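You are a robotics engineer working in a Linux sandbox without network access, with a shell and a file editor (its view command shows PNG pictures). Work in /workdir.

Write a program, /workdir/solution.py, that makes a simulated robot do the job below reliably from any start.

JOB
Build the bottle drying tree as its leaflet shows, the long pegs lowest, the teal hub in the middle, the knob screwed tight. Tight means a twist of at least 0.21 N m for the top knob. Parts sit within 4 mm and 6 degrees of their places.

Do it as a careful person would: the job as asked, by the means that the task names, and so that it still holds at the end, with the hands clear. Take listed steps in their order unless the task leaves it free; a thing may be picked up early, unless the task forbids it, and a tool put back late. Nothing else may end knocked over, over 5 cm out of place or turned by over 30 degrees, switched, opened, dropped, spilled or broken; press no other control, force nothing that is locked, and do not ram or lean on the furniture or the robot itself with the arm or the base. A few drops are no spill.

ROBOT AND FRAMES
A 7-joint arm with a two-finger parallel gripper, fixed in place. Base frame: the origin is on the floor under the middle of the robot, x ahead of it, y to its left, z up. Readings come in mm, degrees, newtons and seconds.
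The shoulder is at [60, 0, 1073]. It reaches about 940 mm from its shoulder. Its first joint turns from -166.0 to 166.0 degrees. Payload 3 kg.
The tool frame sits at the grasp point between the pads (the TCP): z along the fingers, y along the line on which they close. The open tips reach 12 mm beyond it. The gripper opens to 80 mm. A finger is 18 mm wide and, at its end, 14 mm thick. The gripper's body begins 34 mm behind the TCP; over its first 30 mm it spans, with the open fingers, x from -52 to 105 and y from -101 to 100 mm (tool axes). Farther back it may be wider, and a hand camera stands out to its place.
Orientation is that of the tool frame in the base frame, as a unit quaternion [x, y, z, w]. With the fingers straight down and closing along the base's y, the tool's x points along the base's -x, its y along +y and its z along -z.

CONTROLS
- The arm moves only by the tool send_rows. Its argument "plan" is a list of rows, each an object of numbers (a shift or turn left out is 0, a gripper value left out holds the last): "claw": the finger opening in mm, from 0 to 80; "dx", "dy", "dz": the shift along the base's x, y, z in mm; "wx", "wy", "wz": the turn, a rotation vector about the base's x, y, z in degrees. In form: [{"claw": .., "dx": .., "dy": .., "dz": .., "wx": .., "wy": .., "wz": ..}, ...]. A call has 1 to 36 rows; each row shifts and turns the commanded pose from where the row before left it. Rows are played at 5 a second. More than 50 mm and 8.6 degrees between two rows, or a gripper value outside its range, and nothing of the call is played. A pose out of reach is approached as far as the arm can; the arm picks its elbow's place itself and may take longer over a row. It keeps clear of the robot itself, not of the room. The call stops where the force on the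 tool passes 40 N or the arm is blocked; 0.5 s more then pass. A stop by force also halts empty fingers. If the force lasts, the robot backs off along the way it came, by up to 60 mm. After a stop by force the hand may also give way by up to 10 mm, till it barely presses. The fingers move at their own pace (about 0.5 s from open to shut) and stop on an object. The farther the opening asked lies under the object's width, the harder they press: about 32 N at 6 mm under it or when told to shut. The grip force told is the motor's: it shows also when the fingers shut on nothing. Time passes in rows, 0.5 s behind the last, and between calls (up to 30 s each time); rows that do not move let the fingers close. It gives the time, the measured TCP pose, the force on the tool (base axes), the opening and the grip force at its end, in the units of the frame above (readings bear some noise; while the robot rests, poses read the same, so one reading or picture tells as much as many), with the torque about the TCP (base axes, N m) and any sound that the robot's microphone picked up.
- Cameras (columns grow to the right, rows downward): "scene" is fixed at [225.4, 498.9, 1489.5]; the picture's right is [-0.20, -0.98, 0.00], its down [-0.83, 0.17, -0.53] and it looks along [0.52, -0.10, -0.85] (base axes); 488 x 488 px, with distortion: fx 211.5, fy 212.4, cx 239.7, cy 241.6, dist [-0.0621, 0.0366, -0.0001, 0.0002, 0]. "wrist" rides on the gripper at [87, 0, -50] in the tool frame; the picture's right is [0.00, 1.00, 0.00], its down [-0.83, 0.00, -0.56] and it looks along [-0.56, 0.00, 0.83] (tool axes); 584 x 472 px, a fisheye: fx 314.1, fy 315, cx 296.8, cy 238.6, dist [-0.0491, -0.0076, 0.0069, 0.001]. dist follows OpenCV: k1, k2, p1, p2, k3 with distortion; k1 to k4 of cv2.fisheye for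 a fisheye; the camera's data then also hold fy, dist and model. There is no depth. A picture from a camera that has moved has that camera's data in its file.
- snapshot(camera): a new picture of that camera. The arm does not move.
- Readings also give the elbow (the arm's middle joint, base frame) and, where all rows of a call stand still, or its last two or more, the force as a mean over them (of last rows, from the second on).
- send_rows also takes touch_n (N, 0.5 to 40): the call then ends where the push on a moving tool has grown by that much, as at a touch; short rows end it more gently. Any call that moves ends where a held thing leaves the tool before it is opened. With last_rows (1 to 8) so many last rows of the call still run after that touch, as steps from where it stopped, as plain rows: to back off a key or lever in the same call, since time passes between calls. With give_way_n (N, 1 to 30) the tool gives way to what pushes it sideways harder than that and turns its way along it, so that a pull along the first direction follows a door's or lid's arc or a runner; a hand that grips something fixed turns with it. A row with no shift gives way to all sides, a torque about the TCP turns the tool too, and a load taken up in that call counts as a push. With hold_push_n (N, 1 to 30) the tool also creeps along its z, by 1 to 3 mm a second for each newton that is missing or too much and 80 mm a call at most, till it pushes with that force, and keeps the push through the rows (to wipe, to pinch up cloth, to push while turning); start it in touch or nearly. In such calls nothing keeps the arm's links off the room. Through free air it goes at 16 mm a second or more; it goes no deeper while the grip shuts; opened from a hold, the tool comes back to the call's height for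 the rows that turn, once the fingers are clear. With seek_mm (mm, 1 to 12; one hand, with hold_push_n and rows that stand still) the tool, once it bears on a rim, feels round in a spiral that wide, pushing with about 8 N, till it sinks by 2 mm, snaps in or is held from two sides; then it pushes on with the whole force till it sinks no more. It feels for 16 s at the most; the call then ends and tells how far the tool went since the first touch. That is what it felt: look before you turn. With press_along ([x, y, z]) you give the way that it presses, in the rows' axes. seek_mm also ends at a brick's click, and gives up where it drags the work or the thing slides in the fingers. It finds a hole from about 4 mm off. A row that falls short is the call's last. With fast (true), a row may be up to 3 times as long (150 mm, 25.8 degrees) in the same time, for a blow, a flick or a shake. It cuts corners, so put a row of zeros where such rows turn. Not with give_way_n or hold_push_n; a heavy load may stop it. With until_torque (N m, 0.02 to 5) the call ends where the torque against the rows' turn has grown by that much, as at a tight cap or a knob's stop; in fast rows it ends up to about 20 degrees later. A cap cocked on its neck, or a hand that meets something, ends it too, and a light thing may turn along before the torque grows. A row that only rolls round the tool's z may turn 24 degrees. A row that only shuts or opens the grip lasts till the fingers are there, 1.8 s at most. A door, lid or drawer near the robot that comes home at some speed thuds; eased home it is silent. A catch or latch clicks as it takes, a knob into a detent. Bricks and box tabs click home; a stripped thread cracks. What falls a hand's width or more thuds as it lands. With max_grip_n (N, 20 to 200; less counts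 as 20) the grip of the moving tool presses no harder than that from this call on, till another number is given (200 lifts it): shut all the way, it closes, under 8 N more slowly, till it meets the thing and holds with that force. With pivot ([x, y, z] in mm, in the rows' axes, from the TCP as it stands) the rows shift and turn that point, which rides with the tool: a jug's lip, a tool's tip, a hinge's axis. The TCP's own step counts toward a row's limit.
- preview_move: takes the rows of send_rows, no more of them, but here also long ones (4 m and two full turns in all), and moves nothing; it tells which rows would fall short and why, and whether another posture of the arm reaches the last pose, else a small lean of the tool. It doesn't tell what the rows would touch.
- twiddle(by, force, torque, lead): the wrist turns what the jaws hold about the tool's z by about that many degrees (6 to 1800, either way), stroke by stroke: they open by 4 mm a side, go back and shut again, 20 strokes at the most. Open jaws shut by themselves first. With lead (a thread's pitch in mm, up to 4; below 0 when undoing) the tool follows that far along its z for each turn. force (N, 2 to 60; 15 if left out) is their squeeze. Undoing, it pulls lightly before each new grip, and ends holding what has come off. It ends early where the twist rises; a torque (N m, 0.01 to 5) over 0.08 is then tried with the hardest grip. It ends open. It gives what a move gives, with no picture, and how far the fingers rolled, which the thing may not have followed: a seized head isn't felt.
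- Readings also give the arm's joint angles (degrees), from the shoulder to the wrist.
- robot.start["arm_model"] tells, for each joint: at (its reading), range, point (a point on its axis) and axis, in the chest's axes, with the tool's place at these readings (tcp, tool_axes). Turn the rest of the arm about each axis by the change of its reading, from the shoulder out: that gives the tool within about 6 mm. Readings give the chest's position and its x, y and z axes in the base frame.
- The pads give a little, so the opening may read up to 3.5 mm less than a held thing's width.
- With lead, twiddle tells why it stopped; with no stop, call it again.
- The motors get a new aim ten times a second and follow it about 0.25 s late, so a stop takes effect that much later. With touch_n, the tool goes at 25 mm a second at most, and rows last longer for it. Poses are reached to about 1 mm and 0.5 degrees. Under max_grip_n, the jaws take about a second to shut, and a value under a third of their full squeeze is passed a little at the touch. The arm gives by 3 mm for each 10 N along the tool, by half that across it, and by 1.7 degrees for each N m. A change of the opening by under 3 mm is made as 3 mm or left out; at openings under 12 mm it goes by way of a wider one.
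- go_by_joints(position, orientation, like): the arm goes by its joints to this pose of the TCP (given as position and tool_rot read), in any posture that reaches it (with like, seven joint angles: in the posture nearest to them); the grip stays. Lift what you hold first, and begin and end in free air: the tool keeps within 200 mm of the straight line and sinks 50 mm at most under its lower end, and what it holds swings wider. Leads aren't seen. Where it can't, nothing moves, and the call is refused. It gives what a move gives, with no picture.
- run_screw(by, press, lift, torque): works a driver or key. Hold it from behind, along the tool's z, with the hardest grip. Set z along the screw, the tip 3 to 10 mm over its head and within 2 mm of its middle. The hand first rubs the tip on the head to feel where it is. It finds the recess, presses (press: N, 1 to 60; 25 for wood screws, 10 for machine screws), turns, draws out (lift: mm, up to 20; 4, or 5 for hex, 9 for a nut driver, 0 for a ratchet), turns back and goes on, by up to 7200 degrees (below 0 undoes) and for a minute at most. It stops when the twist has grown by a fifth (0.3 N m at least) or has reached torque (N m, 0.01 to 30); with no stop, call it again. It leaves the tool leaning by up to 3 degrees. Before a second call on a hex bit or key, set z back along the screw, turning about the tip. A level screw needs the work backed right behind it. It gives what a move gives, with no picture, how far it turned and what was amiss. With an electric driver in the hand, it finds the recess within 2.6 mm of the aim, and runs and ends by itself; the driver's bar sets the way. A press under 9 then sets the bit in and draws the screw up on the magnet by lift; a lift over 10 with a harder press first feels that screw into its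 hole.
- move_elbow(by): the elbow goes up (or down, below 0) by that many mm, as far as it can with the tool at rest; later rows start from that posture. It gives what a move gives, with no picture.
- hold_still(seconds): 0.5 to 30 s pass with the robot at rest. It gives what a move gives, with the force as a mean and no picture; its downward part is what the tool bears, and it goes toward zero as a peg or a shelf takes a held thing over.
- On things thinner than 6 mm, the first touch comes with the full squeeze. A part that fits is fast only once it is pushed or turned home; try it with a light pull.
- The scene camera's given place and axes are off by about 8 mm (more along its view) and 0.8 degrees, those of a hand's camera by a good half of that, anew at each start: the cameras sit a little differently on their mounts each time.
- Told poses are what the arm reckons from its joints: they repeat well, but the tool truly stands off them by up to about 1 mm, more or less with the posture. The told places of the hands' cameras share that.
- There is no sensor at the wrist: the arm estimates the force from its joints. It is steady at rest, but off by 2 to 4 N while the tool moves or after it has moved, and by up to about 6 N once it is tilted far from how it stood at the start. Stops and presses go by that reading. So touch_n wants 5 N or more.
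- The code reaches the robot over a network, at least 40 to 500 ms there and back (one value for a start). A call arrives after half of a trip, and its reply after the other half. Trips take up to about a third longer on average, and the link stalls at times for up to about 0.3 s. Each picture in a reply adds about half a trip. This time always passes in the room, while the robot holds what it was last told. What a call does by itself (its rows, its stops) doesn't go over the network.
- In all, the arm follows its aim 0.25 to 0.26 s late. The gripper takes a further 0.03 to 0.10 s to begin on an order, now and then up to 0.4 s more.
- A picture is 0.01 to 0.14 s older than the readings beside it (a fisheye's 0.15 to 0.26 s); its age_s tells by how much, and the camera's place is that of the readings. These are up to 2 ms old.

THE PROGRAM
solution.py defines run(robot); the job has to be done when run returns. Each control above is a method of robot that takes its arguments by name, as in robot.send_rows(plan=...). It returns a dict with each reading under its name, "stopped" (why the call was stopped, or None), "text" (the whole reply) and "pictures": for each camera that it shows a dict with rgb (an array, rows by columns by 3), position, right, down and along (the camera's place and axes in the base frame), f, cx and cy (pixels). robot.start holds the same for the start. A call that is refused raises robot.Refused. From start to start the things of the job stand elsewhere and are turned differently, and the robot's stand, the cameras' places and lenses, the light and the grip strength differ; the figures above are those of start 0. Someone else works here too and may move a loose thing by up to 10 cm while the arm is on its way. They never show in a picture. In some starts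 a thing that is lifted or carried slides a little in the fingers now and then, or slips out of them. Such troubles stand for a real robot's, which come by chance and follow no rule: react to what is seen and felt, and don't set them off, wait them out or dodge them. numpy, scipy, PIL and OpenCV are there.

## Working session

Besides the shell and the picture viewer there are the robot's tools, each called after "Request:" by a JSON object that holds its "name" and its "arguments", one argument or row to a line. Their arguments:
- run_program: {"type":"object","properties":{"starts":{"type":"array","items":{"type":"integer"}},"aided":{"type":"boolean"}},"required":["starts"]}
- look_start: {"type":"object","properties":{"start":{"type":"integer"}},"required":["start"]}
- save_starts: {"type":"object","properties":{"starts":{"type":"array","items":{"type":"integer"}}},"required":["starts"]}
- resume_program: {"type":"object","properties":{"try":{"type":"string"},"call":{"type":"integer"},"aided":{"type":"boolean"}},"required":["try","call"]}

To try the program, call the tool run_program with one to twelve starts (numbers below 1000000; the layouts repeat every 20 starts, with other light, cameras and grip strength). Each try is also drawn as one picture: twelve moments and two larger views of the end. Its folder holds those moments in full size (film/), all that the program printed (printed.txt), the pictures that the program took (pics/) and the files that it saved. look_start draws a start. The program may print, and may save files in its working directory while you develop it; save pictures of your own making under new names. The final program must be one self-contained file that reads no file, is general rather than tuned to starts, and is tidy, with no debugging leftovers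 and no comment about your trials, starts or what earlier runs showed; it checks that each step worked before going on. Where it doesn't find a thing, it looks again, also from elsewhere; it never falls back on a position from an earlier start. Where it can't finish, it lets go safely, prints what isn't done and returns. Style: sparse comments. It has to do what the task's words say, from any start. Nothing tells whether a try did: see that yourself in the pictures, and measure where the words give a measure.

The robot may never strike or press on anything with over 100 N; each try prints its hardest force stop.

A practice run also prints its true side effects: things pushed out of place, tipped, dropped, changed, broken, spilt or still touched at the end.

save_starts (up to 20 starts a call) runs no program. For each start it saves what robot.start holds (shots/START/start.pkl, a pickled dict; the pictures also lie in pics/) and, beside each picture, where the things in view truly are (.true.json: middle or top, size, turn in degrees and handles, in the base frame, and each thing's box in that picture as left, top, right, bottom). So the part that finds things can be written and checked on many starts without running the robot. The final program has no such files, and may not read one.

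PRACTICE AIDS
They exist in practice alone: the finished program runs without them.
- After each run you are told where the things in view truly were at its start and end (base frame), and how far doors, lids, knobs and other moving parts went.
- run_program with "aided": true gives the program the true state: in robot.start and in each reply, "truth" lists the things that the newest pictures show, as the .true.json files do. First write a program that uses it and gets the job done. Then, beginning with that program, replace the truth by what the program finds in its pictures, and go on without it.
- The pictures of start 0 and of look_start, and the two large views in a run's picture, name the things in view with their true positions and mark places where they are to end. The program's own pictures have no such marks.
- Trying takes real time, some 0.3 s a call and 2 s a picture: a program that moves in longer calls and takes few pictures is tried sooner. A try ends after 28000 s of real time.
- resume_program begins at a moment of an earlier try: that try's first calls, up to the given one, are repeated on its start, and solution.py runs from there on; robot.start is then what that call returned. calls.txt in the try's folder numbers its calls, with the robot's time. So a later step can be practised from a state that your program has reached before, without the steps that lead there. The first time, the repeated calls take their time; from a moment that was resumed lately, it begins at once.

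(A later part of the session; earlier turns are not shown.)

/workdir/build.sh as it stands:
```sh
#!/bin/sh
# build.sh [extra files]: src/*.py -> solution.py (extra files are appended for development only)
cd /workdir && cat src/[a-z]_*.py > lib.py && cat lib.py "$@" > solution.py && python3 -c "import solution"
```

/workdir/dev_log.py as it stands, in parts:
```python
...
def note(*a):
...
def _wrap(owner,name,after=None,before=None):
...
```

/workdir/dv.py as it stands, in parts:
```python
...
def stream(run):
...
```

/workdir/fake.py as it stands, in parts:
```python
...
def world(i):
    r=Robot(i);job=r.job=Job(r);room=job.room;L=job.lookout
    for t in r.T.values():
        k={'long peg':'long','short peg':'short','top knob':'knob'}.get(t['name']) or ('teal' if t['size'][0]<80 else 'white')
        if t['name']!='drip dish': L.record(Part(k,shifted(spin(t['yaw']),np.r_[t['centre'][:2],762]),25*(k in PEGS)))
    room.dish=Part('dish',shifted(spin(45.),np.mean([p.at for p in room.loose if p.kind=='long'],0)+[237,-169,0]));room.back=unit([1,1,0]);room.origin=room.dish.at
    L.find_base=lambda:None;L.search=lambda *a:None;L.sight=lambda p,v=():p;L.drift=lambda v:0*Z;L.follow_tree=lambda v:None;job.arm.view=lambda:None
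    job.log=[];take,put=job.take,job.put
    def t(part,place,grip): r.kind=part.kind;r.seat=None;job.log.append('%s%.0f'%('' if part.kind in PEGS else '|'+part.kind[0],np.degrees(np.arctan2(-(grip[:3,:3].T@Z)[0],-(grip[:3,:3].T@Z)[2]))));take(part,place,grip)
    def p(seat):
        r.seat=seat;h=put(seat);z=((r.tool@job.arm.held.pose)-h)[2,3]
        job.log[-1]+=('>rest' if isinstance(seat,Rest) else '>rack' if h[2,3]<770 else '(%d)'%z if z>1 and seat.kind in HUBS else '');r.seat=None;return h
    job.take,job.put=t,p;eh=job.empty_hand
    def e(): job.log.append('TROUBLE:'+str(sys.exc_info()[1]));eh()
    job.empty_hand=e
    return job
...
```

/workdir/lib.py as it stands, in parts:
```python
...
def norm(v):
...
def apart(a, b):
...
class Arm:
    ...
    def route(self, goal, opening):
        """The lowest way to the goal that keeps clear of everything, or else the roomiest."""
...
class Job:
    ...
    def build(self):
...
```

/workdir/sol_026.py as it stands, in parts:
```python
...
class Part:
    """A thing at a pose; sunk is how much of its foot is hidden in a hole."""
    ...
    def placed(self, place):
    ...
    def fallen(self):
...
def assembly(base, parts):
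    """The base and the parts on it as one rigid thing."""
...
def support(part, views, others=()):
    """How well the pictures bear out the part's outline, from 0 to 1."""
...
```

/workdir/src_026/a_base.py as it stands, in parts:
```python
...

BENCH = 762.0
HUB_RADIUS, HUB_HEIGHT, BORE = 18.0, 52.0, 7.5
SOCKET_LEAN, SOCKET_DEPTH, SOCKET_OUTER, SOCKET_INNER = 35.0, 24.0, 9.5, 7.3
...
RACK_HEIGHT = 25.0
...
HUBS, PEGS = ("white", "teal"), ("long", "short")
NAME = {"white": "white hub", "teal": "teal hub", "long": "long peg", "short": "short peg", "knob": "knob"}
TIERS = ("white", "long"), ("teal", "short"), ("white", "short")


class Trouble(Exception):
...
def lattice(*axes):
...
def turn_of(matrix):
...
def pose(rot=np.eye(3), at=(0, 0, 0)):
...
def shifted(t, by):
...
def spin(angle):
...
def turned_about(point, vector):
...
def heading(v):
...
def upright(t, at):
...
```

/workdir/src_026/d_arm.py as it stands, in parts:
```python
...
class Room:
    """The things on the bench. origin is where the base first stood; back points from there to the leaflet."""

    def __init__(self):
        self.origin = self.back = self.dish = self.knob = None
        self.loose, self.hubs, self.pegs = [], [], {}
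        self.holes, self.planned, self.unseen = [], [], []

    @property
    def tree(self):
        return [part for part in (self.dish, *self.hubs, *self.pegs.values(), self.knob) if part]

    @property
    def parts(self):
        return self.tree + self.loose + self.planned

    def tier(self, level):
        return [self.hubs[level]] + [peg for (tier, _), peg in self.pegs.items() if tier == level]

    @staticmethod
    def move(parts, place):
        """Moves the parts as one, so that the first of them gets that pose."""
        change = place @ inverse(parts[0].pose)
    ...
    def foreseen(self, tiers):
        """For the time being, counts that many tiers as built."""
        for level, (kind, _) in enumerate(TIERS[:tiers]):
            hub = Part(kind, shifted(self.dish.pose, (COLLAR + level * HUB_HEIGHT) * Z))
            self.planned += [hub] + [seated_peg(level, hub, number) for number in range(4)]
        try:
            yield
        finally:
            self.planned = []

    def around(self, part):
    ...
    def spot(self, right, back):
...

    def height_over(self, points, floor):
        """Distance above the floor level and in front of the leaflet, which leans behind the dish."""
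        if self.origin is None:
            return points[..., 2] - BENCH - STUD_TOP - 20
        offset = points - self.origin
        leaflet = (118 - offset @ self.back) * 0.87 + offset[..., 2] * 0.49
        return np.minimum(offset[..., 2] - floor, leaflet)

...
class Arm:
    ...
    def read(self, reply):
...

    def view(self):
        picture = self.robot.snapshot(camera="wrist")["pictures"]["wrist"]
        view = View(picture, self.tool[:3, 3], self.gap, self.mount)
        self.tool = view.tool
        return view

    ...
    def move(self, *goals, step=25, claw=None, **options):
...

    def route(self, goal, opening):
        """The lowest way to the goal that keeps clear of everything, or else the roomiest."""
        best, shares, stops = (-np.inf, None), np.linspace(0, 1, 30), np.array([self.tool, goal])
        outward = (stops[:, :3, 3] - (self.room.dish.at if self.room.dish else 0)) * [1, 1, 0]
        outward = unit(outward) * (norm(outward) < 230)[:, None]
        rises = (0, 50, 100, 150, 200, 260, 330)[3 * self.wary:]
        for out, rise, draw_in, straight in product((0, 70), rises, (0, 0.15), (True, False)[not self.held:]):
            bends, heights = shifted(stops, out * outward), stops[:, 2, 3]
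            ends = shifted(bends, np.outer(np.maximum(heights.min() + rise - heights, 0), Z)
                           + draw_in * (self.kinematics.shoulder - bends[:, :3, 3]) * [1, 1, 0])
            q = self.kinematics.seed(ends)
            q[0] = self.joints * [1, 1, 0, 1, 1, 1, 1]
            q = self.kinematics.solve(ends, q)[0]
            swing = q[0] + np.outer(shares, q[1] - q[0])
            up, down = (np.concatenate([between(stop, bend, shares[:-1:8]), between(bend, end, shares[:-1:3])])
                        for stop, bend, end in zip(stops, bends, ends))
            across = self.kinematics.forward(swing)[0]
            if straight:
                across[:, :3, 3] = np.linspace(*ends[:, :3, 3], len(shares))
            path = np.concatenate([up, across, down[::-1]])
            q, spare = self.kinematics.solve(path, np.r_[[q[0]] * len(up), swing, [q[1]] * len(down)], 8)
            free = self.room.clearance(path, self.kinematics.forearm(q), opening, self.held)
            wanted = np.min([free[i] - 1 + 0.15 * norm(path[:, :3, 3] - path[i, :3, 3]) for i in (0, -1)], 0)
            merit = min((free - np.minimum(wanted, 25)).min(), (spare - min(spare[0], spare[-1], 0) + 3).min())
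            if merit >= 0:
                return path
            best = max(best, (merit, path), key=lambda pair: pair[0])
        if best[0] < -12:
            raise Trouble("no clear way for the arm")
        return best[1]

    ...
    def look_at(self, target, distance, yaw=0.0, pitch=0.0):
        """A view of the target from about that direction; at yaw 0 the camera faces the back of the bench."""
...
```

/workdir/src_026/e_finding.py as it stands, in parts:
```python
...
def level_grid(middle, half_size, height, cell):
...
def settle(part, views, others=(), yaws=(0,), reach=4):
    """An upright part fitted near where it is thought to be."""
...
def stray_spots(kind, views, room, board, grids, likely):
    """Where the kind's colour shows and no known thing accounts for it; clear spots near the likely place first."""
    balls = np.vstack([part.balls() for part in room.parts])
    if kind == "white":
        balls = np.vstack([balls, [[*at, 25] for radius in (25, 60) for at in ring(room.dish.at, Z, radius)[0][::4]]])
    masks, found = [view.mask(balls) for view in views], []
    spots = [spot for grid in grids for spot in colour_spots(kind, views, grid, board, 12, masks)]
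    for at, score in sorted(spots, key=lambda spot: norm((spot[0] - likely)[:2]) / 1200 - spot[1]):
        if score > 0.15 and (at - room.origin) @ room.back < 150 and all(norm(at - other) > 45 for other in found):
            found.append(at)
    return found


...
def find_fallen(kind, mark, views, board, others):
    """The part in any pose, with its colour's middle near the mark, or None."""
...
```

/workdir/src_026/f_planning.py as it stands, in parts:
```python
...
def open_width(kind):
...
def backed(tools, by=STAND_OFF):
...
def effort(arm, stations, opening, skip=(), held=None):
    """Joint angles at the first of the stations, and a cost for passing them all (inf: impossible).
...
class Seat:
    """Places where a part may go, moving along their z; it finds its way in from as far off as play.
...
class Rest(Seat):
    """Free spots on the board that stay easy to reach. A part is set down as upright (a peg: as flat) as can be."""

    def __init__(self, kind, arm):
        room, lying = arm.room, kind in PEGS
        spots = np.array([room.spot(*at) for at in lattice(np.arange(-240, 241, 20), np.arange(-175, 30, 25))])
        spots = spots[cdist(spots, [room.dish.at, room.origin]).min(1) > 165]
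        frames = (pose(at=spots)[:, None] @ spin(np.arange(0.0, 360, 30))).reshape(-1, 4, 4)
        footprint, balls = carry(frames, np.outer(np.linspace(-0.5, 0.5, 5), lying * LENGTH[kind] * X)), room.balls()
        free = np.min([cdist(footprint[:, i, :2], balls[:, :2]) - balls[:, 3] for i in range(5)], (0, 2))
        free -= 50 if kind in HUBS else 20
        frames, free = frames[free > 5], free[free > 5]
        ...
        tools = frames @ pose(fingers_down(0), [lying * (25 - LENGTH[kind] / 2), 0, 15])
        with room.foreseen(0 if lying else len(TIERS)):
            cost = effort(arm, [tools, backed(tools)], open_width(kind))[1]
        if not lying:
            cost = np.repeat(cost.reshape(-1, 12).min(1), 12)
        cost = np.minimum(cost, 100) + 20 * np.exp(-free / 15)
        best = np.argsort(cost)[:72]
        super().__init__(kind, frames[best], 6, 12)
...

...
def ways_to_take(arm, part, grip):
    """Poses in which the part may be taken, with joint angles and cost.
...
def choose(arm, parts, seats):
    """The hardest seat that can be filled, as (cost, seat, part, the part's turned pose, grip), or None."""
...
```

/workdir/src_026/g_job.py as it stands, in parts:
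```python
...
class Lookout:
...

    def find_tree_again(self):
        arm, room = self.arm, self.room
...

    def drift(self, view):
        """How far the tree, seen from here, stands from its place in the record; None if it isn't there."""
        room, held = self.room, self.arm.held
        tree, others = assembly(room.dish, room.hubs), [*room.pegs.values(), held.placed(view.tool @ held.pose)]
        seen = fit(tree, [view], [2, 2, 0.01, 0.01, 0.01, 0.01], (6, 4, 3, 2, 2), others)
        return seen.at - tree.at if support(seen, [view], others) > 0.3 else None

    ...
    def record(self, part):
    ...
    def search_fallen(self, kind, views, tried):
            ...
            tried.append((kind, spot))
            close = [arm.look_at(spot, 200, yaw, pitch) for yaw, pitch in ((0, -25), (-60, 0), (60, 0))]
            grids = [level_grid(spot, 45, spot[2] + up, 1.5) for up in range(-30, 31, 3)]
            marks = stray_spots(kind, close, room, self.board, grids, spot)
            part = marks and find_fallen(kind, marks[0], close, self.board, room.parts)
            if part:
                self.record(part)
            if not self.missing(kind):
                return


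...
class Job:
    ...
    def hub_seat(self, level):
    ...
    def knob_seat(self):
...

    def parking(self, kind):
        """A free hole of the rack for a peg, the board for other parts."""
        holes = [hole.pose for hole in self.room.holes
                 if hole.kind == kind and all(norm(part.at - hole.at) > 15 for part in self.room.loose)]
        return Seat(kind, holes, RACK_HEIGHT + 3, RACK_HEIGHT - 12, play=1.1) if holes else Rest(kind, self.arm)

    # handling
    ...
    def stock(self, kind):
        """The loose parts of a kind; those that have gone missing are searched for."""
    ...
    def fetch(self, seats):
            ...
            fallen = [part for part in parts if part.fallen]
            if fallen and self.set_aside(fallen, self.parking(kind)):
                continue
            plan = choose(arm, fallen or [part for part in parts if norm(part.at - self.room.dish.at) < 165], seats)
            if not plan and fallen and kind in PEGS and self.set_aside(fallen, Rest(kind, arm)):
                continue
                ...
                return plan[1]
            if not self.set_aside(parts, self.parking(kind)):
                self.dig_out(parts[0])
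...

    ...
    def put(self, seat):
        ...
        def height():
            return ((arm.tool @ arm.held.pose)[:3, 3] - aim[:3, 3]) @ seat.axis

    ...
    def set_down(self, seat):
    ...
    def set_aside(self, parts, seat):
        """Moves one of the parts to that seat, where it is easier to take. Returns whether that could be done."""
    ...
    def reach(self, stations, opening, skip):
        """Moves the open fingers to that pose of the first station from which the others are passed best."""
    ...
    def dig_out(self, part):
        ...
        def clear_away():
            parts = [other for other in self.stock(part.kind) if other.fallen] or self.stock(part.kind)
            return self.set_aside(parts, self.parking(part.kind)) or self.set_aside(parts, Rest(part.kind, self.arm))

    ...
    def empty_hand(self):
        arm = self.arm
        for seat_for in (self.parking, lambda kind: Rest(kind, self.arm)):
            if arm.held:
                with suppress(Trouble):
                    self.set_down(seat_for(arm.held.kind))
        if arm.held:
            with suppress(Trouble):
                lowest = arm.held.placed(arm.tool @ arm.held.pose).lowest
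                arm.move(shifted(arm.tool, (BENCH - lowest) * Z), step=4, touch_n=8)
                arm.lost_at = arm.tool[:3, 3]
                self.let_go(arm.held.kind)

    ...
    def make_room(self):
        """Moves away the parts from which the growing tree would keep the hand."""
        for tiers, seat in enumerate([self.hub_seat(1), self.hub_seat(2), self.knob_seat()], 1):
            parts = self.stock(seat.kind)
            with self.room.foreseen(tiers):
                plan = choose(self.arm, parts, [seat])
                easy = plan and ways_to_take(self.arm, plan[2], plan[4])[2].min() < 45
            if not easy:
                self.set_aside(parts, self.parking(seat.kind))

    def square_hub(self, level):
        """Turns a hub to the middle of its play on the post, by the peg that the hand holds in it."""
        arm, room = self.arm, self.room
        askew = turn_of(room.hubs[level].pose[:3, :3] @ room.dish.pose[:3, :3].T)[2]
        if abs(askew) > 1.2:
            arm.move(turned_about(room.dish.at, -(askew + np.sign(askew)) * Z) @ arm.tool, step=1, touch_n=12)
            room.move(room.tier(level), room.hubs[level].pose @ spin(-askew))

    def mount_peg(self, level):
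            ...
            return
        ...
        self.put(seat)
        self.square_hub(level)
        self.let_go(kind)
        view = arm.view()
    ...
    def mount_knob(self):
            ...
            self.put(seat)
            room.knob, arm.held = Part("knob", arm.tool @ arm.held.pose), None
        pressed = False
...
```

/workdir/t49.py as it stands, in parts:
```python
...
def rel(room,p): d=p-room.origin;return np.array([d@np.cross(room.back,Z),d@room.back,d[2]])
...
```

```bash
cd /workdir && grep -h calibrated runs/02[01345]_*/notes.txt | awk '{print $(NF-1)}' | python3 -c "
import sys,numpy as np
a=np.array([float(x) for x in sys.stdin]);e=(a-45+45)%90-45;print(len(e),np.sort(e).round(1),e.mean(),e.std())"
cat > t51.py <<'E'
from dv import *
import os
for d in sorted(glob.glob('runs/02[015]_*')):
    L=stream(d.split('/')[1]);T={}
    for r in L:
        for t in r['truth'] or []:
            if t['name']=='peg hub' and t['centre'][2]>800 and t['centre'][2]<920 and r['held'] is None: T[int(round((t['centre'][2]-810)/52))]=t['yaw']
            if t['name']=='drip dish': T['d']=t['yaw']
    print(d[5:],{k:round((v+90)%90-45,1) for k,v in T.items()})
E
python3 t51.py
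```

```text
42 [-0.8 -0.8 -0.7 -0.6 -0.6 -0.6 -0.6 -0.5 -0.5 -0.5 -0.5 -0.4 -0.3 -0.3
 -0.2 -0.2 -0.2 -0.2 -0.2 -0.2 -0.2 -0.2 -0.2  0.   0.   0.1  0.2  0.2
  0.2  0.2  0.3  0.4  0.5  0.6  0.6  0.6  0.9  1.   1.   1.   1.2  1.6] 0.029523809523810417 0.5829112175351796
020_start84 {0: -1.0, 1: 0.0, 2: 0.0}
020_start85 {0: 0.0, 1: -1.0, 2: 0.0}
020_start86 {0: 0.0, 1: -3.0, 2: 0.0}
020_start87 {0: -2.0, 1: 0.0, 2: 1.0}
020_start88 {0: 25.0, 1: 25.0, 2: 28.0}
020_start89 {0: 0.0, 1: 1.0, 2: 2.0}
020_start90 {0: 0.0, 1: 0.0, 2: 0.0}
020_start91 {0: 0.0, 1: 2.0, 2: 0.0}
020_start92 {0: 0.0, 1: -3.0, 2: 0.0}
020_start93 {0: 0.0, 1: -1.0, 2: -1.0}
020_start94 {0: 0.0, 1: -1.0, 2: 0.0}
020_start95 {0: 2.0, 1: 2.0, 2: 5.0}
021_start100 {0: 0.0, 1: 1.0, 2: 0.0}
021_start101 {0: 0.0, 1: -1.0, 2: 3.0}
021_start102 {0: 1.0, 1: -1.0, 2: 2.0}
021_start103 {0: -1.0, 1: 0.0, 2: 0.0}
021_start104 {0: 1.0, 1: 1.0, 2: 2.0}
021_start108 {0: 0.0, 1: 0.0, 2: 0.0}
021_start109 {0: 1.0, 1: 0.0, 2: 1.0}
021_start115 {0: 0.0, 1: -2.0, 2: 0.0}
021_start96 {'d': 0.0, 0: 1.0, 1: 0.0, 2: 3.0}
021_start97 {0: 0.0, 1: 2.0, 2: -1.0}
021_start98 {0: 0.0, 1: -1.0, 2: 1.0}
021_start99 {0: 0.0, 1: 0.0, 2: 0.0}
025_start126 {0: 1.0, 1: 0.0, 2: 1.0}
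025_start132 {0: -2.0, 1: -2.0, 2: -1.0}
025_start135 {0: 0.0, 1: -2.0, 2: 1.0}
025_start136 {0: 0.0, 1: -1.0, 2: 0.0}
025_start137 {0: 0.0, 1: -1.0, 2: 0.0}
025_start139 {0: 0.0, 1: 0.0, 2: 0.0}
```

```bash
cd /workdir && cat > t52.py <<'E'
from fake import *
from t49 import rel
for i in map(int,sys.argv[1:]):
    job=world(i);room=job.room;arm=job.arm;out=[];tr=arm.travel
    def travel(goal,claw=None):
        if arm.held and apart(arm.tool,goal)[0]>20:
            p=arm.route(goal,arm.gap)[:,:3,3];r=np.array([rel(room,x) for x in p])
            out.append('%s:%.0f/%.0f/%.0f'%(arm.held.kind[0],norm(np.diff(p,axis=0)).sum(),r[:,2].max(),r[:,1].min()))
        tr(goal,claw)
    arm.travel=travel
    try: job.build()
    except Trouble as e: job.log.append('FAIL '+str(e))
    print(i,' '.join(job.log),'\n    ',' '.join(out),flush=True)
E
(timeout 550 python3 t52.py 0 1 2 > a.txt &  timeout 550 python3 t52.py 7 10 11 > b.txt; wait); cat a.txt b.txt
```

```text
0 |w-57(51) |k0>rest -42 -32 0 -10 |t-57(39) 36 36 -20 0 |w0(3) -42 -32 -10 -10 |k0 
     w:442/248/-222 k:380/140/-192 l:556/238/-71 l:603/291/-114 l:761/342/-26 l:166/162/-70 t:409/248/-247 s:730/305/-120 s:484/255/-120 s:524/185/-171 s:199/184/-75 w:327/253/-0 s:421/233/-31 s:446/236/-187 s:616/308/-0 s:265/237/-0 k:407/260/-100
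1 |w-57(50) |k-20>rest -42 -42 12 -10 |t-20(54) -32 12 -20 -10 |w0(3) -42 -20 -32 -10 |k0 
     w:439/248/-214 k:711/192/-248 l:640/288/-71 l:269/158/-113 l:232/193/-25 l:718/293/-121 t:436/254/-221 s:447/206/14 s:248/185/14 s:202/185/-67 s:587/258/-67 w:326/253/0 s:472/253/-76 s:668/308/-76 s:421/236/-202 s:267/237/-121 k:532/260/-175
2 |w-57(51) |k-20>rest -42 -42 -10 -10 |t-57(39) -10 -20 -10 -10 |w0(3) -32 -32 -10 -10 |k0 
     w:421/248/-207 k:793/302/-100 l:640/288/-71 l:269/158/-113 l:706/293/-114 l:233/193/-26 t:383/248/-240 s:365/208/-67 s:448/208/15 s:226/185/-30 s:587/258/-67 w:327/253/0 s:473/256/-76 s:407/236/-194 s:668/308/-76 s:267/237/-121 k:407/260/-100
7 |w-57(51) |w-20>rest |k0>rest -32 24 -10 -10 |t-20(54) -20 -10 -20 -10 |w-38(3) -32 -20 -20 -20 |k0 
     w:393/248/-192 w:226/120/-100 k:724/240/-69 l:280/160/-114 l:421/192/-26 l:694/293/-137 l:166/162/-71 t:373/254/-238 s:323/208/-67 s:498/208/14 s:543/258/-67 s:266/185/-31 w:362/252/-162 s:422/256/-94 s:512/258/-75 s:680/308/-121 s:236/237/-121 k:437/260/0
10 |w-57(57) |k-20>rest -42 -32 -10 -10 |t0(57) 24 -20 0 -20 |w0(2) 36 -32 0 -10 |k0 
     w:426/248/-215 k:651/192/-184 l:640/288/-71 l:603/291/-114 l:762/343/-25 l:166/162/-71 t:405/253/-258 s:424/211/-120 s:545/258/14 s:467/184/-202 s:351/208/-75 w:407/253/-99 s:404/235/-76 s:436/236/-180 s:661/307/0 s:268/237/-31 k:572/320/-184
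11 |w-57(51) |k-20>rest -42 -32 -10 -10 |t0(56) -32 36 -20 0 |w0(3) -42 -32 -10 -10 |k0 
     w:453/248/-269 k:632/192/-192 l:651/288/-71 l:603/291/-114 l:762/343/-26 l:166/162/-71 t:442/253/-157 s:666/256/-210 s:484/255/-121 s:526/185/-171 s:199/184/-76 w:420/253/-107 s:422/233/-31 s:449/236/-187 s:617/308/0 s:266/237/0 k:407/260/-100
```

```bash
cd /workdir && cat ed.py
python3 - <<'E'
import re
def sub(f,a,b):
    p='/workdir/src/'+f;s=open(p).read();assert s.count(a)==1,(f,a,s.count(a));open(p,'w').write(s.replace(a,b))

sub('d_arm.py','''        """For the time being, counts that many tiers as built."""
        for level''','''        """For the time being, counts that many tiers as built and the kinds that they use up as gone."""
        loose, still_loose = self.loose, sum(TIERS[tiers:], ("knob",))
        self.loose = [part for part in loose if part.kind in still_loose]
        for level''')
sub('d_arm.py','''        finally:
            self.planned = []
''','''        finally:
            self.loose, self.planned = loose, []
''')
sub('d_arm.py','''    def height_over(self''','''    def offsets(self, points):
        """How far the points lie right of and behind the origin."""
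        return (points - self.origin) @ np.cross(self.back, Z), (points - self.origin) @ self.back

    def height_over(self''')
sub('d_arm.py','''    def view(self):
        picture''','''    @property
    def load(self):
        """The held part in the base frame."""
        return self.held.placed(self.tool @ self.held.pose)

    def view(self):
        picture''')
sub('d_arm.py','''        """The lowest way to the goal that keeps clear of everything, or else the roomiest."""''',
'''        """The lowest way to the goal that keeps clear, with a held part well over the board; or else the roomiest."""''')
sub('d_arm.py','''            if merit >= 0:
                return path
''','''            if self.held:
                back = self.room.offsets(path[:, :3, 3])[1]
                if back.min() < min(back[0], back[-1], SAFE_FRONT) - 10:
                    merit = min(merit, -0.1)
            if merit >= 0:
                return path
''')
sub('a_base.py','''BENCH = 762.0
''','''BENCH, SAFE_FRONT = 762.0, -130.0
''')

sub('e_finding.py','''        if score > 0.15 and (at - room.origin) @ room.back < 150 and all(norm(at - other) > 45 for other in found):
''','''        right, back = room.offsets(at)
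        if score > 0.15 and abs(right) < 520 and -270 < back < 150 and all(norm(at - other) > 45 for other in found):
''')

sub('f_planning.py','''    """Free spots on the board that stay easy to reach. A part is set down as upright (a peg: as flat) as can be."""

    def __init__(self, kind, arm):
        room, lying = arm.room, kind in PEGS
        spots = np.array([room.spot(*at) for at in lattice(np.arange(-240, 241, 20), np.arange(-175, 30, 25))])
''','''    """Free spots near a part that stay easy to reach. It is set down as upright (a peg: as flat) as can be."""

    def __init__(self, part, arm):
        room, kind, lying = arm.room, part.kind, part.kind in PEGS
        spots = np.array([room.spot(*at) for at in lattice(np.arange(-240, 241, 20), np.arange(-175, 30, 25))])
''')
sub('f_planning.py','''        with room.foreseen(0 if lying else len(TIERS)):
            cost = effort(arm, [tools, backed(tools)], open_width(kind))[1]
        if not lying:
            cost = np.repeat(cost.reshape(-1, 12).min(1), 12)
        cost = np.minimum(cost, 100) + 20 * np.exp(-free / 15)
''','''        cost = 20 * np.exp(-free / 15) + norm(frames[:, :3, 3] - part.middle) / 15
        cost += np.maximum(SAFE_FRONT - room.offsets(frames[:, :3, 3])[1], 0) / 2
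        for tiers in {0, TIERS_UNDER.get(kind, 0)}:
            with room.foreseen(tiers):
                bother = np.minimum(effort(arm, [tools, backed(tools)], open_width(kind) + 8)[1], 150)
            cost += bother if lying else np.repeat(bother.reshape(-1, 12).min(1), 12)
''')
sub('a_base.py','''("white", "short")
''','''("white", "short")
TIERS_UNDER = {"teal": 1, "white": 2, "knob": 3}
''')

sub('g_job.py','''    def find_tree_again(self):''','''    def askew(self, level):
        """How far the tier in which the hand holds a peg is turned on the post; 0 if that can't be made out."""
        room, views, parts = self.room, [self.arm.view()], self.room.tier(level)
        others = [part for part in room.tree if part not in parts] + [self.arm.load]
        seen = settle(assembly(parts[0], parts[1:]), views, others, range(-6, 7, 2), 3)
        if support(seen, views, others) < 0.3:
            return 0.0
        room.move(parts, upright(seen.pose, parts[0].at))
        return turn_of(seen.pose[:3, :3] @ room.dish.pose[:3, :3].T)[2]

    def find_tree_again(self):''')
sub('g_job.py','''        room, held = self.room, self.arm.held
        tree, others = assembly(room.dish, room.hubs), [*room.pegs.values(), held.placed(view.tool @ held.pose)]
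''','''        tree, others = assembly(self.room.dish, self.room.hubs), [*self.room.pegs.values(), self.arm.load]
''')
sub('g_job.py','''            close = [arm.look_at(spot, 200, yaw, pitch) for yaw, pitch in ((0, -25), (-60, 0), (60, 0))]
            grids = [level_grid(spot, 45, spot[2] + up, 1.5) for up in range(-30, 31, 3)]
            marks = stray_spots(kind, close, room, self.board, grids, spot)
            part = marks and find_fallen(kind, marks[0], close, self.board, room.parts)
            if part:
                self.record(part)
''','''            with suppress(Trouble):
                close = [arm.look_at(spot, 200, yaw, pitch) for yaw, pitch in ((0, -25), (-60, 0), (60, 0))]
                grids = [level_grid(spot, 45, spot[2] + up, 1.5) for up in range(-30, 31, 3)]
                marks = stray_spots(kind, close, room, self.board, grids, spot)
                part = marks and find_fallen(kind, marks[0], close, self.board, room.parts)
                if part:
                    self.record(part)
''')
sub('g_job.py','''    def parking(self, kind):
        """A free hole of the rack for a peg, the board for other parts."""
        holes = [hole.pose for hole in self.room.holes
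                 if hole.kind == kind and all(norm(part.at - hole.at) > 15 for part in self.room.loose)]
        return Seat(kind, holes, RACK_HEIGHT + 3, RACK_HEIGHT - 12, play=1.1) if holes else Rest(kind, self.arm)
''','''    def parking(self, part):
        """A free hole of the rack for a peg, the board for other parts."""
        holes = [hole.pose for hole in self.room.holes
                 if hole.kind == part.kind and all(norm(other.at - hole.at) > 15 for other in self.room.loose)]
        return Seat(part.kind, holes, RACK_HEIGHT + 3, RACK_HEIGHT - 12, play=1.1) if holes else Rest(part, self.arm)
''')
sub('g_job.py','self.set_aside(fallen, self.parking(kind))','self.set_aside(fallen, self.parking(fallen[0]))')
sub('g_job.py','self.set_aside(fallen, Rest(kind, arm))','self.set_aside(fallen, Rest(fallen[0], arm))')
sub('g_job.py','if not self.set_aside(parts, self.parking(kind)):','if not self.set_aside(parts, self.parking(parts[0])):')
sub('g_job.py','return self.set_aside(parts, self.parking(part.kind)) or self.set_aside(parts, Rest(part.kind, self.arm))',
 'return self.set_aside(parts, self.parking(part)) or self.set_aside(parts, Rest(part, self.arm))')
sub('g_job.py','''lambda kind: Rest(kind, self.arm)):''','''lambda part: Rest(part, arm)):''')
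sub('g_job.py','self.set_down(seat_for(arm.held.kind))','self.set_down(seat_for(arm.load))')
sub('g_job.py','''                lowest = arm.held.placed(arm.tool @ arm.held.pose).lowest
                arm.move(shifted(arm.tool, (BENCH - lowest) * Z), step=4, touch_n=8)
''','''                arm.move(shifted(arm.tool, (BENCH - arm.load.lowest) * Z), step=4, touch_n=8)
''')
sub('g_job.py','return ((arm.tool @ arm.held.pose)[:3, 3] - aim[:3, 3]) @ seat.axis','return (arm.load.at - aim[:3, 3]) @ seat.axis')
sub('g_job.py','room.knob, arm.held = Part("knob", arm.tool @ arm.held.pose), None','room.knob, arm.held = arm.load, None')
sub('g_job.py','''        for tiers, seat in enumerate([self.hub_seat(1), self.hub_seat(2), self.knob_seat()], 1):
            parts = self.stock(seat.kind)
            with self.room.foreseen(tiers):
                plan = choose(self.arm, parts, [seat])
                easy = plan and ways_to_take(self.arm, plan[2], plan[4])[2].min() < 45
            if not easy:
                self.set_aside(parts, self.parking(seat.kind))
''','''        for seat in self.hub_seat(1), self.hub_seat(2), self.knob_seat():
            parts = self.stock(seat.kind)
            with self.room.foreseen(TIERS_UNDER[seat.kind]):
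                plan = choose(self.arm, parts, [seat])
                easy = plan and ways_to_take(self.arm, plan[2], plan[4])[2].min() < 35
            if not easy:
                self.set_aside(parts, self.parking(parts[0]))
''')
sub('g_job.py','''    def square_hub(self, level):
        """Turns a hub to the middle of its play on the post, by the peg that the hand holds in it."""
        arm, room = self.arm, self.room
        askew = turn_of(room.hubs[level].pose[:3, :3] @ room.dish.pose[:3, :3].T)[2]
        if abs(askew) > 1.2:
            arm.move(turned_about(room.dish.at, -(askew + np.sign(askew)) * Z) @ arm.tool, step=1, touch_n=12)
            room.move(room.tier(level), room.hubs[level].pose @ spin(-askew))
''','''    def square_tier(self, level):
        """Turns a tier to the middle of its play on the post, by the peg that the hand holds in it."""
        arm, turned = self.arm, 0.0
        for _ in range(6):
            askew = self.lookout.askew(level)
            step = -np.clip(askew, -2.5, 2.5)
            turned += step
            if abs(askew) < 0.7 or abs(turned) > 8:
                return
            if arm.move(turned_about(self.room.dish.at, step * Z) @ arm.tool, step=1, touch_n=12):
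                return
''')
sub('g_job.py','''        self.square_hub(level)
''','''        if len(seats) == 1:
            self.square_tier(level)
''')
s=open('/workdir/dev_log.py').read()
s=re.sub(r"_wrap\(Job,'square_hub'.*\n","""def _pegyaw(l):
    T=[np.array(t['centre']) for t in _TRUTH[0] or [] if 'hub' not in t['name'] and 'peg' in t['name'] and abs(t['centre'][2]-(845,883,935)[l])<4];d=_JOB[0].room.dish.at
    T=[t for t in T if norm((t-d)[:2])<75]
    return '%d pegs %.1f'%(len(T),np.mean([(heading(t-np.mean(T,0))-45*(l!=1)+45)%90-45 for t in T])) if len(T)==4 else ''
_wrap(Lookout,'askew',lambda r,s,l:note('  askew',l,float(r),'abs %.1f'%((heading(s.room.hubs[l].pose[:3,0])%90)-45),_pegyaw(l)))
""",s)
open('/workdir/dev_log.py','w').write(s)
s=open('/workdir/fake.py').read().replace("L.follow_tree=lambda v:None;","L.follow_tree=lambda v:None;L.askew=lambda l:0.;");open('/workdir/fake.py','w').write(s)
E
./build.sh && awk 'length>120' src/*.py; timeout 560 python3 t49.py
```

```text
def sub(p,*pairs):
    s=open(p).read()
    for a,b in zip(pairs[::2],pairs[1::2]):
        assert s.count(a)==1,(p,a,s.count(a));s=s.replace(a,b)
    open(p,'w').write(s)
0 |w-57(51) |k0>rest ['knob [154.  22.]->[160. -75.] len 178 top 90 front -75']
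1 |w-57(51) |k-20>rest ['knob [131.  43.]->[-160. -100.] len 705 top 242 front -100']
2 |w-57(51) |k-13>rest ['knob [122.  30.]->[160. -50.] len 497 top 246 front -134']
3 |w-57(51) |k0>rest ['knob [161.   9.]->[180. -50.] len 65 top 60 front -50']
4 |w-57(51) |k-20>rest ['knob [163.  59.]->[ 140. -100.] len 243 top 95 front -100']
5 |w-57(51) |k0>rest ['knob [160.  10.]->[-180.  -75.] len 731 top 240 front -75']
6 |w-57(51) |k0>rest ['knob [152.  60.]->[160. -50.] len 191 top 90 front -50']
7 |w-57(51) |k-13>rest ['knob [160.   9.]->[-160.  -75.] len 712 top 246 front -75']
8 |w-57(51) |t-20>rest |k-20>rest ['teal [156. -27.]->[-160.  -75.] len 701 top 270 front -75', 'knob [157.  54.]->[ 140. -100.] len 236 top 92 front -100']
9 |w-57(51) |k0>rest ['knob [160.   9.]->[-180.  -75.] len 732 top 240 front -75']
10 |w-57(57) |k-20>rest ['knob [171.  42.]->[ 140. -100.] len 327 top 142 front -100']
11 |w-57(51) |k-20>rest ['knob [151.  51.]->[-140. -100.] len 632 top 192 front -192']
12 |w-57(51) |k-20>rest ['knob [149.  51.]->[160. -75.] len 207 top 92 front -75']
13 |w-57(51) |k0>rest ['knob [129.  28.]->[160. -50.] len 86 top 60 front -50']
14 |w-57(51) |k-6>rest ['knob [156.  80.]->[-160.  -75.] len 732 top 246 front -75']
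15 |w-57(50) |k0>rest ['knob [169.  59.]->[160. -50.] len 190 top 90 front -50']
16 |w-57(51) |k0>rest ['knob [170.  20.]->[180. -50.] len 151 top 90 front -50']
17 |w-57(51) |k-35>rest ['knob [136.  81.]->[180. -50.] len 319 top 142 front -50']
18 |w-57(51) |k-6>rest ['knob [150.  79.]->[160. -50.] len 210 top 96 front -50']
19 |w-57(51) |k-20>rest ['knob [148.  20.]->[-180.  -75.] len 843 top 302 front -75']
```

```bash
cd /workdir && (python3 t52.py 0 1 2 3 4 5 6 7 8 9 > a.txt 2>&1 &  python3 t52.py 10 11 12 13 14 15 16 17 18 19 > b.txt 2>&1; wait); cat a.txt b.txt
```

```text
Still running in the background as job /tmp/bash_jobs.1000/b00cfbb6f18d (pid 12379).
```

```bash
cd /workdir; cat /tmp/bash_jobs.1000/b00cfbb6f18d/rc 2>/dev/null; pgrep -af t52; cat a.txt b.txt
```

```text
0
0 |w-57(51) |k0>rest -42 -32 0 -10 |t-57(39) 36 36 -20 0 |w0(3) -42 -32 -10 -10 |k0 
     w:708/413/-135 k:178/90/-75 l:556/238/-71 l:603/291/-114 l:761/342/-26 l:166/162/-70 t:321/248/-164 s:730/305/-120 s:484/255/-120 s:486/208/-75 s:199/184/-75 w:327/253/0 s:421/233/-31 s:429/256/-94 s:616/308/-0 s:265/237/-0 k:412/260/-75
1 |w-57(50) |k-20>rest -42 -42 12 -10 |t-20(54) -32 12 -20 -10 |w0(3) -42 -20 -32 -10 |k0 
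     w:708/413/-135 k:705/242/-100 l:640/288/-71 l:269/158/-113 l:232/193/-25 l:718/293/-121 t:464/289/-144 s:447/206/14 s:248/185/14 s:202/185/-67 s:587/258/-67 w:326/253/0 s:472/253/-76 s:668/308/-76 s:422/256/-120 s:267/237/-121 k:424/260/-100
2 |w-57(51) |k-13>rest -42 -42 -10 -10 |t-57(39) -10 -20 -10 -10 |w0(3) -32 -32 -10 -10 |k0 
     w:709/413/-136 k:497/246/-134 l:640/288/-71 l:269/158/-113 l:706/293/-114 l:233/193/-26 t:328/248/-174 s:365/208/-67 s:448/208/15 s:226/185/-30 s:587/258/-67 w:327/253/0 s:473/256/-76 s:422/256/-120 s:668/308/-76 s:267/237/-121 k:549/320/-134
3 |w-57(51) |k0>rest -32 24 -10 -10 |t-57(38) -10 -10 -10 -10 |w0(2) -32 -20 -10 -10 |k0 
     w:708/413/-135 k:65/60/-50 l:280/160/-114 l:421/192/-25 l:812/343/-71 l:166/162/-71 t:315/248/-153 s:551/258/-67 s:365/208/-67 s:463/208/-30 s:263/185/-30 w:326/253/0 s:421/256/-94 s:512/258/-75 s:680/308/-120 s:235/237/-120 k:422/260/-50
4 |w-57(51) |k-20>rest 36 -42 -10 -10 |t0(57) -10 -10 -20 -10 |w0(3) -32 -32 -10 -10 |k0 
     w:708/413/-136 k:243/95/-100 l:480/240/-25 l:269/158/-113 l:806/343/-26 l:208/162/-71 t:512/253/-188 s:551/258/-67 s:247/185/15 s:560/258/-30 s:244/185/-67 w:326/253/0 s:422/256/-94 s:512/256/-75 s:679/308/-120 s:236/237/-121 k:407/260/-100
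5 |w-57(51) |k0>rest -32 -42 -10 -10 |t-57(39) -20 -20 -10 -10 |w0(3) -32 -32 -10 -20 |k0 
     w:708/413/-135 k:731/240/-75 l:502/253/-114 l:402/188/-70 l:702/293/-106 l:232/193/-26 t:327/248/-165 s:365/208/-67 s:449/208/15 s:304/185/-31 s:542/258/-67 w:327/253/0 s:473/256/-75 s:422/256/-120 s:668/308/-76 s:267/237/-120 k:550/320/-75
6 |w-57(51) |k0>rest 48 -32 12 -20 |t-57(39) 36 36 -10 0 |w-20(3) -42 -20 -20 -20 |k0 
     w:708/413/-135 k:191/90/-50 l:512/236/-70 l:320/160/-114 l:232/193/-26 l:656/243/-129 t:473/248/-208 s:841/365/-209 s:398/215/-75 s:323/208/-67 s:594/257/-67 w:327/254/0 s:502/253/-31 s:430/258/-95 s:624/308/-75 s:235/237/-120 k:566/320/-149
7 |w-57(51) |k-13>rest -32 24 -10 -10 |t-20(54) -20 -10 -20 -10 |w-57(26) -32 -20 -20 -20 |k0 
     w:708/413/-136 k:712/246/-75 l:503/254/-114 l:380/192/-25 l:806/343/-26 l:166/162/-71 t:365/254/-189 s:323/208/-67 s:498/208/14 s:543/258/-67 s:266/185/-31 w:409/283/0 s:422/256/-94 s:512/258/-75 s:680/308/-121 s:236/237/-121 k:412/260/-75
8 |w-57(51) |t-20>rest |k-20>rest -42 -42 -10 -10 |t0(57) -20 24 -10 -10 |w-20 -32 -32 -10 -10 |k0 
     w:709/413/-136 t:701/270/-75 k:236/92/-100 l:640/288/-71 l:518/255/-113 l:762/343/-26 l:246/193/-71 t:327/253/-75 s:313/208/14 s:638/257/-121 s:594/258/-67 s:202/185/-67 w:325/254/-0 s:491/256/-30 s:466/256/-94 s:624/308/-75 s:235/237/-120 k:407/260/-100
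9 |w-57(50) |k0>rest -32 -42 -10 -10 |t-38(50) -20 -10 -10 -10 |w0(3) -32 -20 -10 -20 |k0 
     w:708/413/-136 k:732/240/-75 l:501/249/-114 l:619/288/-26 l:762/343/-25 l:166/162/-71 t:355/252/-115 s:323/208/-67 s:495/208/14 s:542/258/-67 s:264/185/-31 w:327/253/0 s:421/256/-94 s:512/258/-76 s:680/308/-121 s:236/237/-121 k:550/320/-75
10 |w-57(57) |k-20>rest -42 -32 -10 -10 |t0(57) 24 -20 0 -20 |w0(3) 36 -32 0 -10 |k0 
     w:708/413/-136 k:327/142/-100 l:640/288/-71 l:603/291/-114 l:762/343/-25 l:166/162/-71 t:343/253/-187 s:424/211/-120 s:545/258/14 s:444/207/-120 s:351/208/-75 w:407/253/-99 s:404/235/-76 s:429/256/-94 s:661/307/-0 s:268/237/-31 k:407/260/-100
11 |w-57(51) |k-20>rest -42 -32 -10 -10 |t0(57) -32 36 -20 0 |w0(2) -42 -32 -10 -10 |k0 
     w:396/248/-191 k:632/192/-192 l:651/288/-71 l:603/291/-114 l:762/343/-26 l:166/162/-71 t:340/253/-59 s:730/306/-121 s:484/255/-121 s:485/208/-75 s:199/184/-76 w:420/253/-107 s:422/233/-31 s:429/256/-94 s:617/308/-0 s:266/237/0 k:407/260/-100
12 |w-57(51) |k-20>rest -42 -42 -10 -10 |t-57(39) -20 12 -10 -10 |w0(3) -32 -32 -10 -10 |k0 
     w:391/248/-191 k:207/92/-75 l:640/288/-71 l:269/158/-113 l:713/293/-121 l:232/193/-26 t:418/248/-267 s:448/208/15 s:248/185/15 s:354/208/-67 s:543/258/-67 w:326/253/0 s:473/256/-75 s:422/256/-120 s:669/308/-75 s:267/237/-120 k:412/260/-75
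13 |w-57(51) |k0>rest -42 -42 -10 -10 |t0(57) -20 -20 -10 -10 |w0(2) -32 -32 -10 -10 |k0 
     w:708/413/-135 k:86/60/-50 l:640/288/-71 l:269/158/-113 l:707/293/-114 l:232/193/-25 t:449/253/-189 s:449/208/14 s:365/208/-67 s:225/185/-30 s:587/258/-67 w:326/253/0 s:472/256/-76 s:422/256/-120 s:668/308/-76 s:267/237/-121 k:549/320/-134
14 |w-57(51) |k-6>rest -32 -42 -10 -10 |t-20(54) -20 -10 -10 -10 |w0(3) -32 -20 -10 -20 |k0 
     w:709/413/-136 k:732/246/-75 l:501/249/-114 l:619/288/-26 l:762/343/-26 l:166/162/-70 t:352/254/-183 s:323/208/-67 s:495/208/14 s:542/258/-67 s:264/185/-31 w:326/253/0 s:421/256/-94 s:512/258/-76 s:679/308/-121 s:236/237/-121 k:412/260/-75
15 |w-57(51) |k0>rest 48 -32 12 -20 |t-20(54) 36 36 -10 0 |w-20(3) -42 -20 -20 -20 |k0 
     w:394/248/-197 k:190/90/-50 l:601/286/-71 l:319/160/-114 l:612/243/-129 l:277/193/-25 t:408/254/-190 s:638/257/-120 s:397/215/-75 s:324/208/-67 s:594/257/-67 w:326/254/0 s:421/233/-30 s:429/258/-95 s:624/308/-75 s:235/237/-120 k:565/320/-149
16 |w-57(51) |k0>rest -42 -42 -10 -10 |t-20(54) -20 12 -10 -10 |w0(3) -32 -32 -10 -10 |k0 
     w:708/413/-135 k:151/90/-50 l:640/288/-71 l:269/158/-113 l:713/293/-121 l:232/193/-26 t:397/254/-180 s:448/208/15 s:248/185/15 s:354/208/-67 s:543/258/-67 w:326/253/0 s:473/256/-75 s:422/256/-120 s:669/308/-75 s:267/237/-120 k:422/260/-50
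17 |w-57(51) |k-35>rest -42 -42 -10 -10 |t-20(54) -20 24 -10 -10 |w0(3) 36 -32 -10 -10 |k0 
     w:378/248/-170 k:319/142/-50 l:640/288/-71 l:518/255/-113 l:762/343/-26 l:166/162/-71 t:313/254/-149 s:313/208/14 s:638/257/-121 s:594/258/-67 s:202/185/-67 w:326/253/0 s:500/255/-120 s:421/256/-94 s:662/308/-30 s:278/237/-75 k:422/260/-50
18 |w-57(51) |k-6>rest -42 -42 -10 -10 |t0(57) -20 12 -20 -10 |w0(3) -42 -32 -10 -10 |k0 
     w:386/248/-187 k:210/96/-50 l:540/238/-71 l:269/158/-113 l:674/293/-121 l:277/193/-26 t:545/253/-89 s:449/209/14 s:248/185/14 s:203/185/-67 s:587/258/-67 w:327/253/0 s:472/253/-75 s:423/256/-121 s:669/308/-75 s:268/237/-121 k:557/320/-142
19 |w-57(51) |k-20>rest -32 24 -10 -10 |t-38(51) -10 -10 -10 -10 |w-20(2) -42 -20 -20 -20 |k0 
     w:708/413/-135 k:843/302/-75 l:360/191/-114 l:421/192/-26 l:691/293/-137 l:166/162/-71 t:399/252/-195 s:365/208/-67 s:551/258/-67 s:510/208/-30 s:226/185/-30 w:326/254/0 s:421/253/-93 s:512/258/-75 s:679/308/-120 s:235/237/-120 k:550/320/-75
```

```bash
cd /workdir && python3 - <<'E'
from ed import sub
sub('src/d_arm.py','''            if self.held:
                back = self.room.offsets(path[:, :3, 3])[1]
                if back.min() < min(back[0], back[-1], SAFE_FRONT) - 10:
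                    merit = min(merit, -0.1)
''','',
'''    def route(self, goal, opening):
        """The lowest way to the goal that keeps clear, with a held part well over the board; or else the roomiest."""''',
'''    def kept_in(self, bends, stops):
        """The bends of a way between two stops, such that a held part stays away from the bench's front edge."""
        if not self.held:
            return bends
        limit = np.minimum(self.room.offsets(stops[:, :3, 3])[1], SAFE_FRONT)
        return shifted(bends, np.outer(np.maximum(limit - self.room.offsets(bends[:, :3, 3])[1], 0), self.room.back))

    def route(self, goal, opening):
        """The lowest way to the goal that keeps clear of everything, or else the roomiest."""''',
'''            bends, heights = shifted(stops, out * outward), stops[:, 2, 3]
            ends = shifted(bends, np.outer(np.maximum(heights.min() + rise - heights, 0), Z)
                           + draw_in * (self.kinematics.shoulder - bends[:, :3, 3]) * [1, 1, 0])
''','''            bends, heights = self.kept_in(shifted(stops, out * outward), stops), stops[:, 2, 3]
            ends = shifted(bends, np.outer(np.maximum(heights.min() + rise - heights, 0), Z)
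                           + draw_in * (self.kinematics.shoulder - bends[:, :3, 3]) * [1, 1, 0])
            ends = self.kept_in(ends, stops)
''')
sub('src/a_base.py','-130.0','-140.0')
E
./build.sh && awk 'length>120' src/*.py; (timeout 560 python3 t52.py 0 1 2 5 > a.txt 2>&1 &  timeout 560 python3 t52.py 6 11 12 19 > b.txt 2>&1; wait); cat a.txt b.txt
```

```text
0 |w-57(51) |k0>rest -42 -32 0 -10 |t-57(39) 36 36 -20 0 |w0(3) -42 -32 -10 -10 |k0 
     w:351/248/-140 k:178/90/-75 l:556/238/-71 l:603/291/-114 l:761/342/-26 l:166/162/-70 t:302/248/-164 s:730/305/-120 s:484/255/-120 s:486/208/-75 s:199/184/-75 w:327/253/0 s:421/233/-31 s:393/236/-140 s:616/308/-0 s:265/237/-0 k:412/260/-75
1 |w-57(50) |k-20>rest -42 -42 12 -10 |t-20(54) -32 12 -20 -10 |w0(3) -42 -20 -32 -10 |k0 
     w:370/248/-140 k:590/192/-140 l:640/288/-71 l:269/158/-113 l:232/193/-25 l:718/293/-121 t:335/254/-144 s:447/206/14 s:248/185/14 s:202/185/-67 s:587/258/-67 w:326/253/0 s:472/253/-76 s:607/258/-140 s:325/236/-140 s:267/237/-121 k:424/260/-100
2 |w-57(51) |k-13>rest -42 -42 -10 -10 |t-57(39) -10 -20 -10 -10 |w0(3) -32 -32 -10 -10 |k0 
     w:356/248/-140 k:497/246/-134 l:640/288/-71 l:269/158/-113 l:706/293/-114 l:233/193/-26 t:302/248/-174 s:365/208/-67 s:448/208/15 s:226/185/-30 s:587/258/-67 w:327/253/0 s:473/256/-76 s:327/236/-140 s:668/308/-76 s:267/237/-121 k:549/320/-134
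5 |w-57(51) |k0>rest -32 -42 -10 -10 |t-57(39) -20 -20 -10 -10 |w0(3) -32 -32 -10 -20 |k0 
     w:359/248/-140 k:624/190/-140 l:396/160/-140 l:402/188/-70 l:702/293/-106 l:232/193/-26 t:290/248/-165 s:365/208/-67 s:449/208/15 s:304/185/-31 s:542/258/-67 w:327/253/0 s:473/256/-75 s:325/236/-140 s:668/308/-76 s:267/237/-120 k:550/320/-75
6 |w-57(50) |k0>rest 48 -32 12 -20 |t-57(39) 36 36 -10 0 |w-20(3) -42 -20 -20 -20 |k0 
     w:376/248/-140 k:191/90/-50 l:512/236/-70 l:320/160/-114 l:232/193/-26 l:656/243/-129 t:408/248/-208 s:801/365/-140 s:398/215/-75 s:323/208/-67 s:594/257/-67 w:327/254/0 s:502/253/-31 s:430/258/-95 s:624/308/-75 s:235/237/-120 k:560/320/-140
11 |w-57(51) |k-20>rest -42 -32 -10 -10 |t0(57) -32 36 -20 0 |w0(3) -42 -32 -10 -10 |k0 
     w:350/248/-191 k:592/192/-140 l:651/288/-71 l:603/291/-114 l:762/343/-26 l:166/162/-71 t:403/253/-140 s:618/256/-140 s:484/255/-121 s:485/208/-75 s:199/184/-76 w:420/253/-107 s:422/233/-31 s:396/236/-140 s:617/308/-0 s:266/237/0 k:407/260/-100
12 |w-57(51) |k-20>rest -42 -42 -10 -10 |t-57(39) -20 12 -10 -10 |w0(3) -32 -32 -10 -10 |k0 
     w:355/248/-191 k:207/92/-75 l:640/288/-71 l:269/158/-113 l:713/293/-121 l:232/193/-26 t:731/413/-197 s:448/208/15 s:248/185/15 s:354/208/-67 s:543/258/-67 w:326/253/0 s:473/256/-75 s:331/236/-140 s:669/308/-75 s:267/237/-120 k:412/260/-75
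19 |w-57(51) |k-20>rest -32 24 -10 -10 |t-38(51) -10 -10 -10 -10 |w-20(2) -42 -20 -20 -20 |k0 
     w:336/248/-140 k:843/302/-75 l:360/191/-114 l:421/192/-26 l:691/293/-137 l:166/162/-71 t:334/252/-195 s:365/208/-67 s:551/258/-67 s:510/208/-30 s:226/185/-30 w:326/254/-0 s:421/253/-93 s:512/258/-75 s:679/308/-120 s:235/237/-120 k:550/320/-75
```

```bash
cd /workdir && ./build.sh dev_log.py
```

```text
(no output)
```

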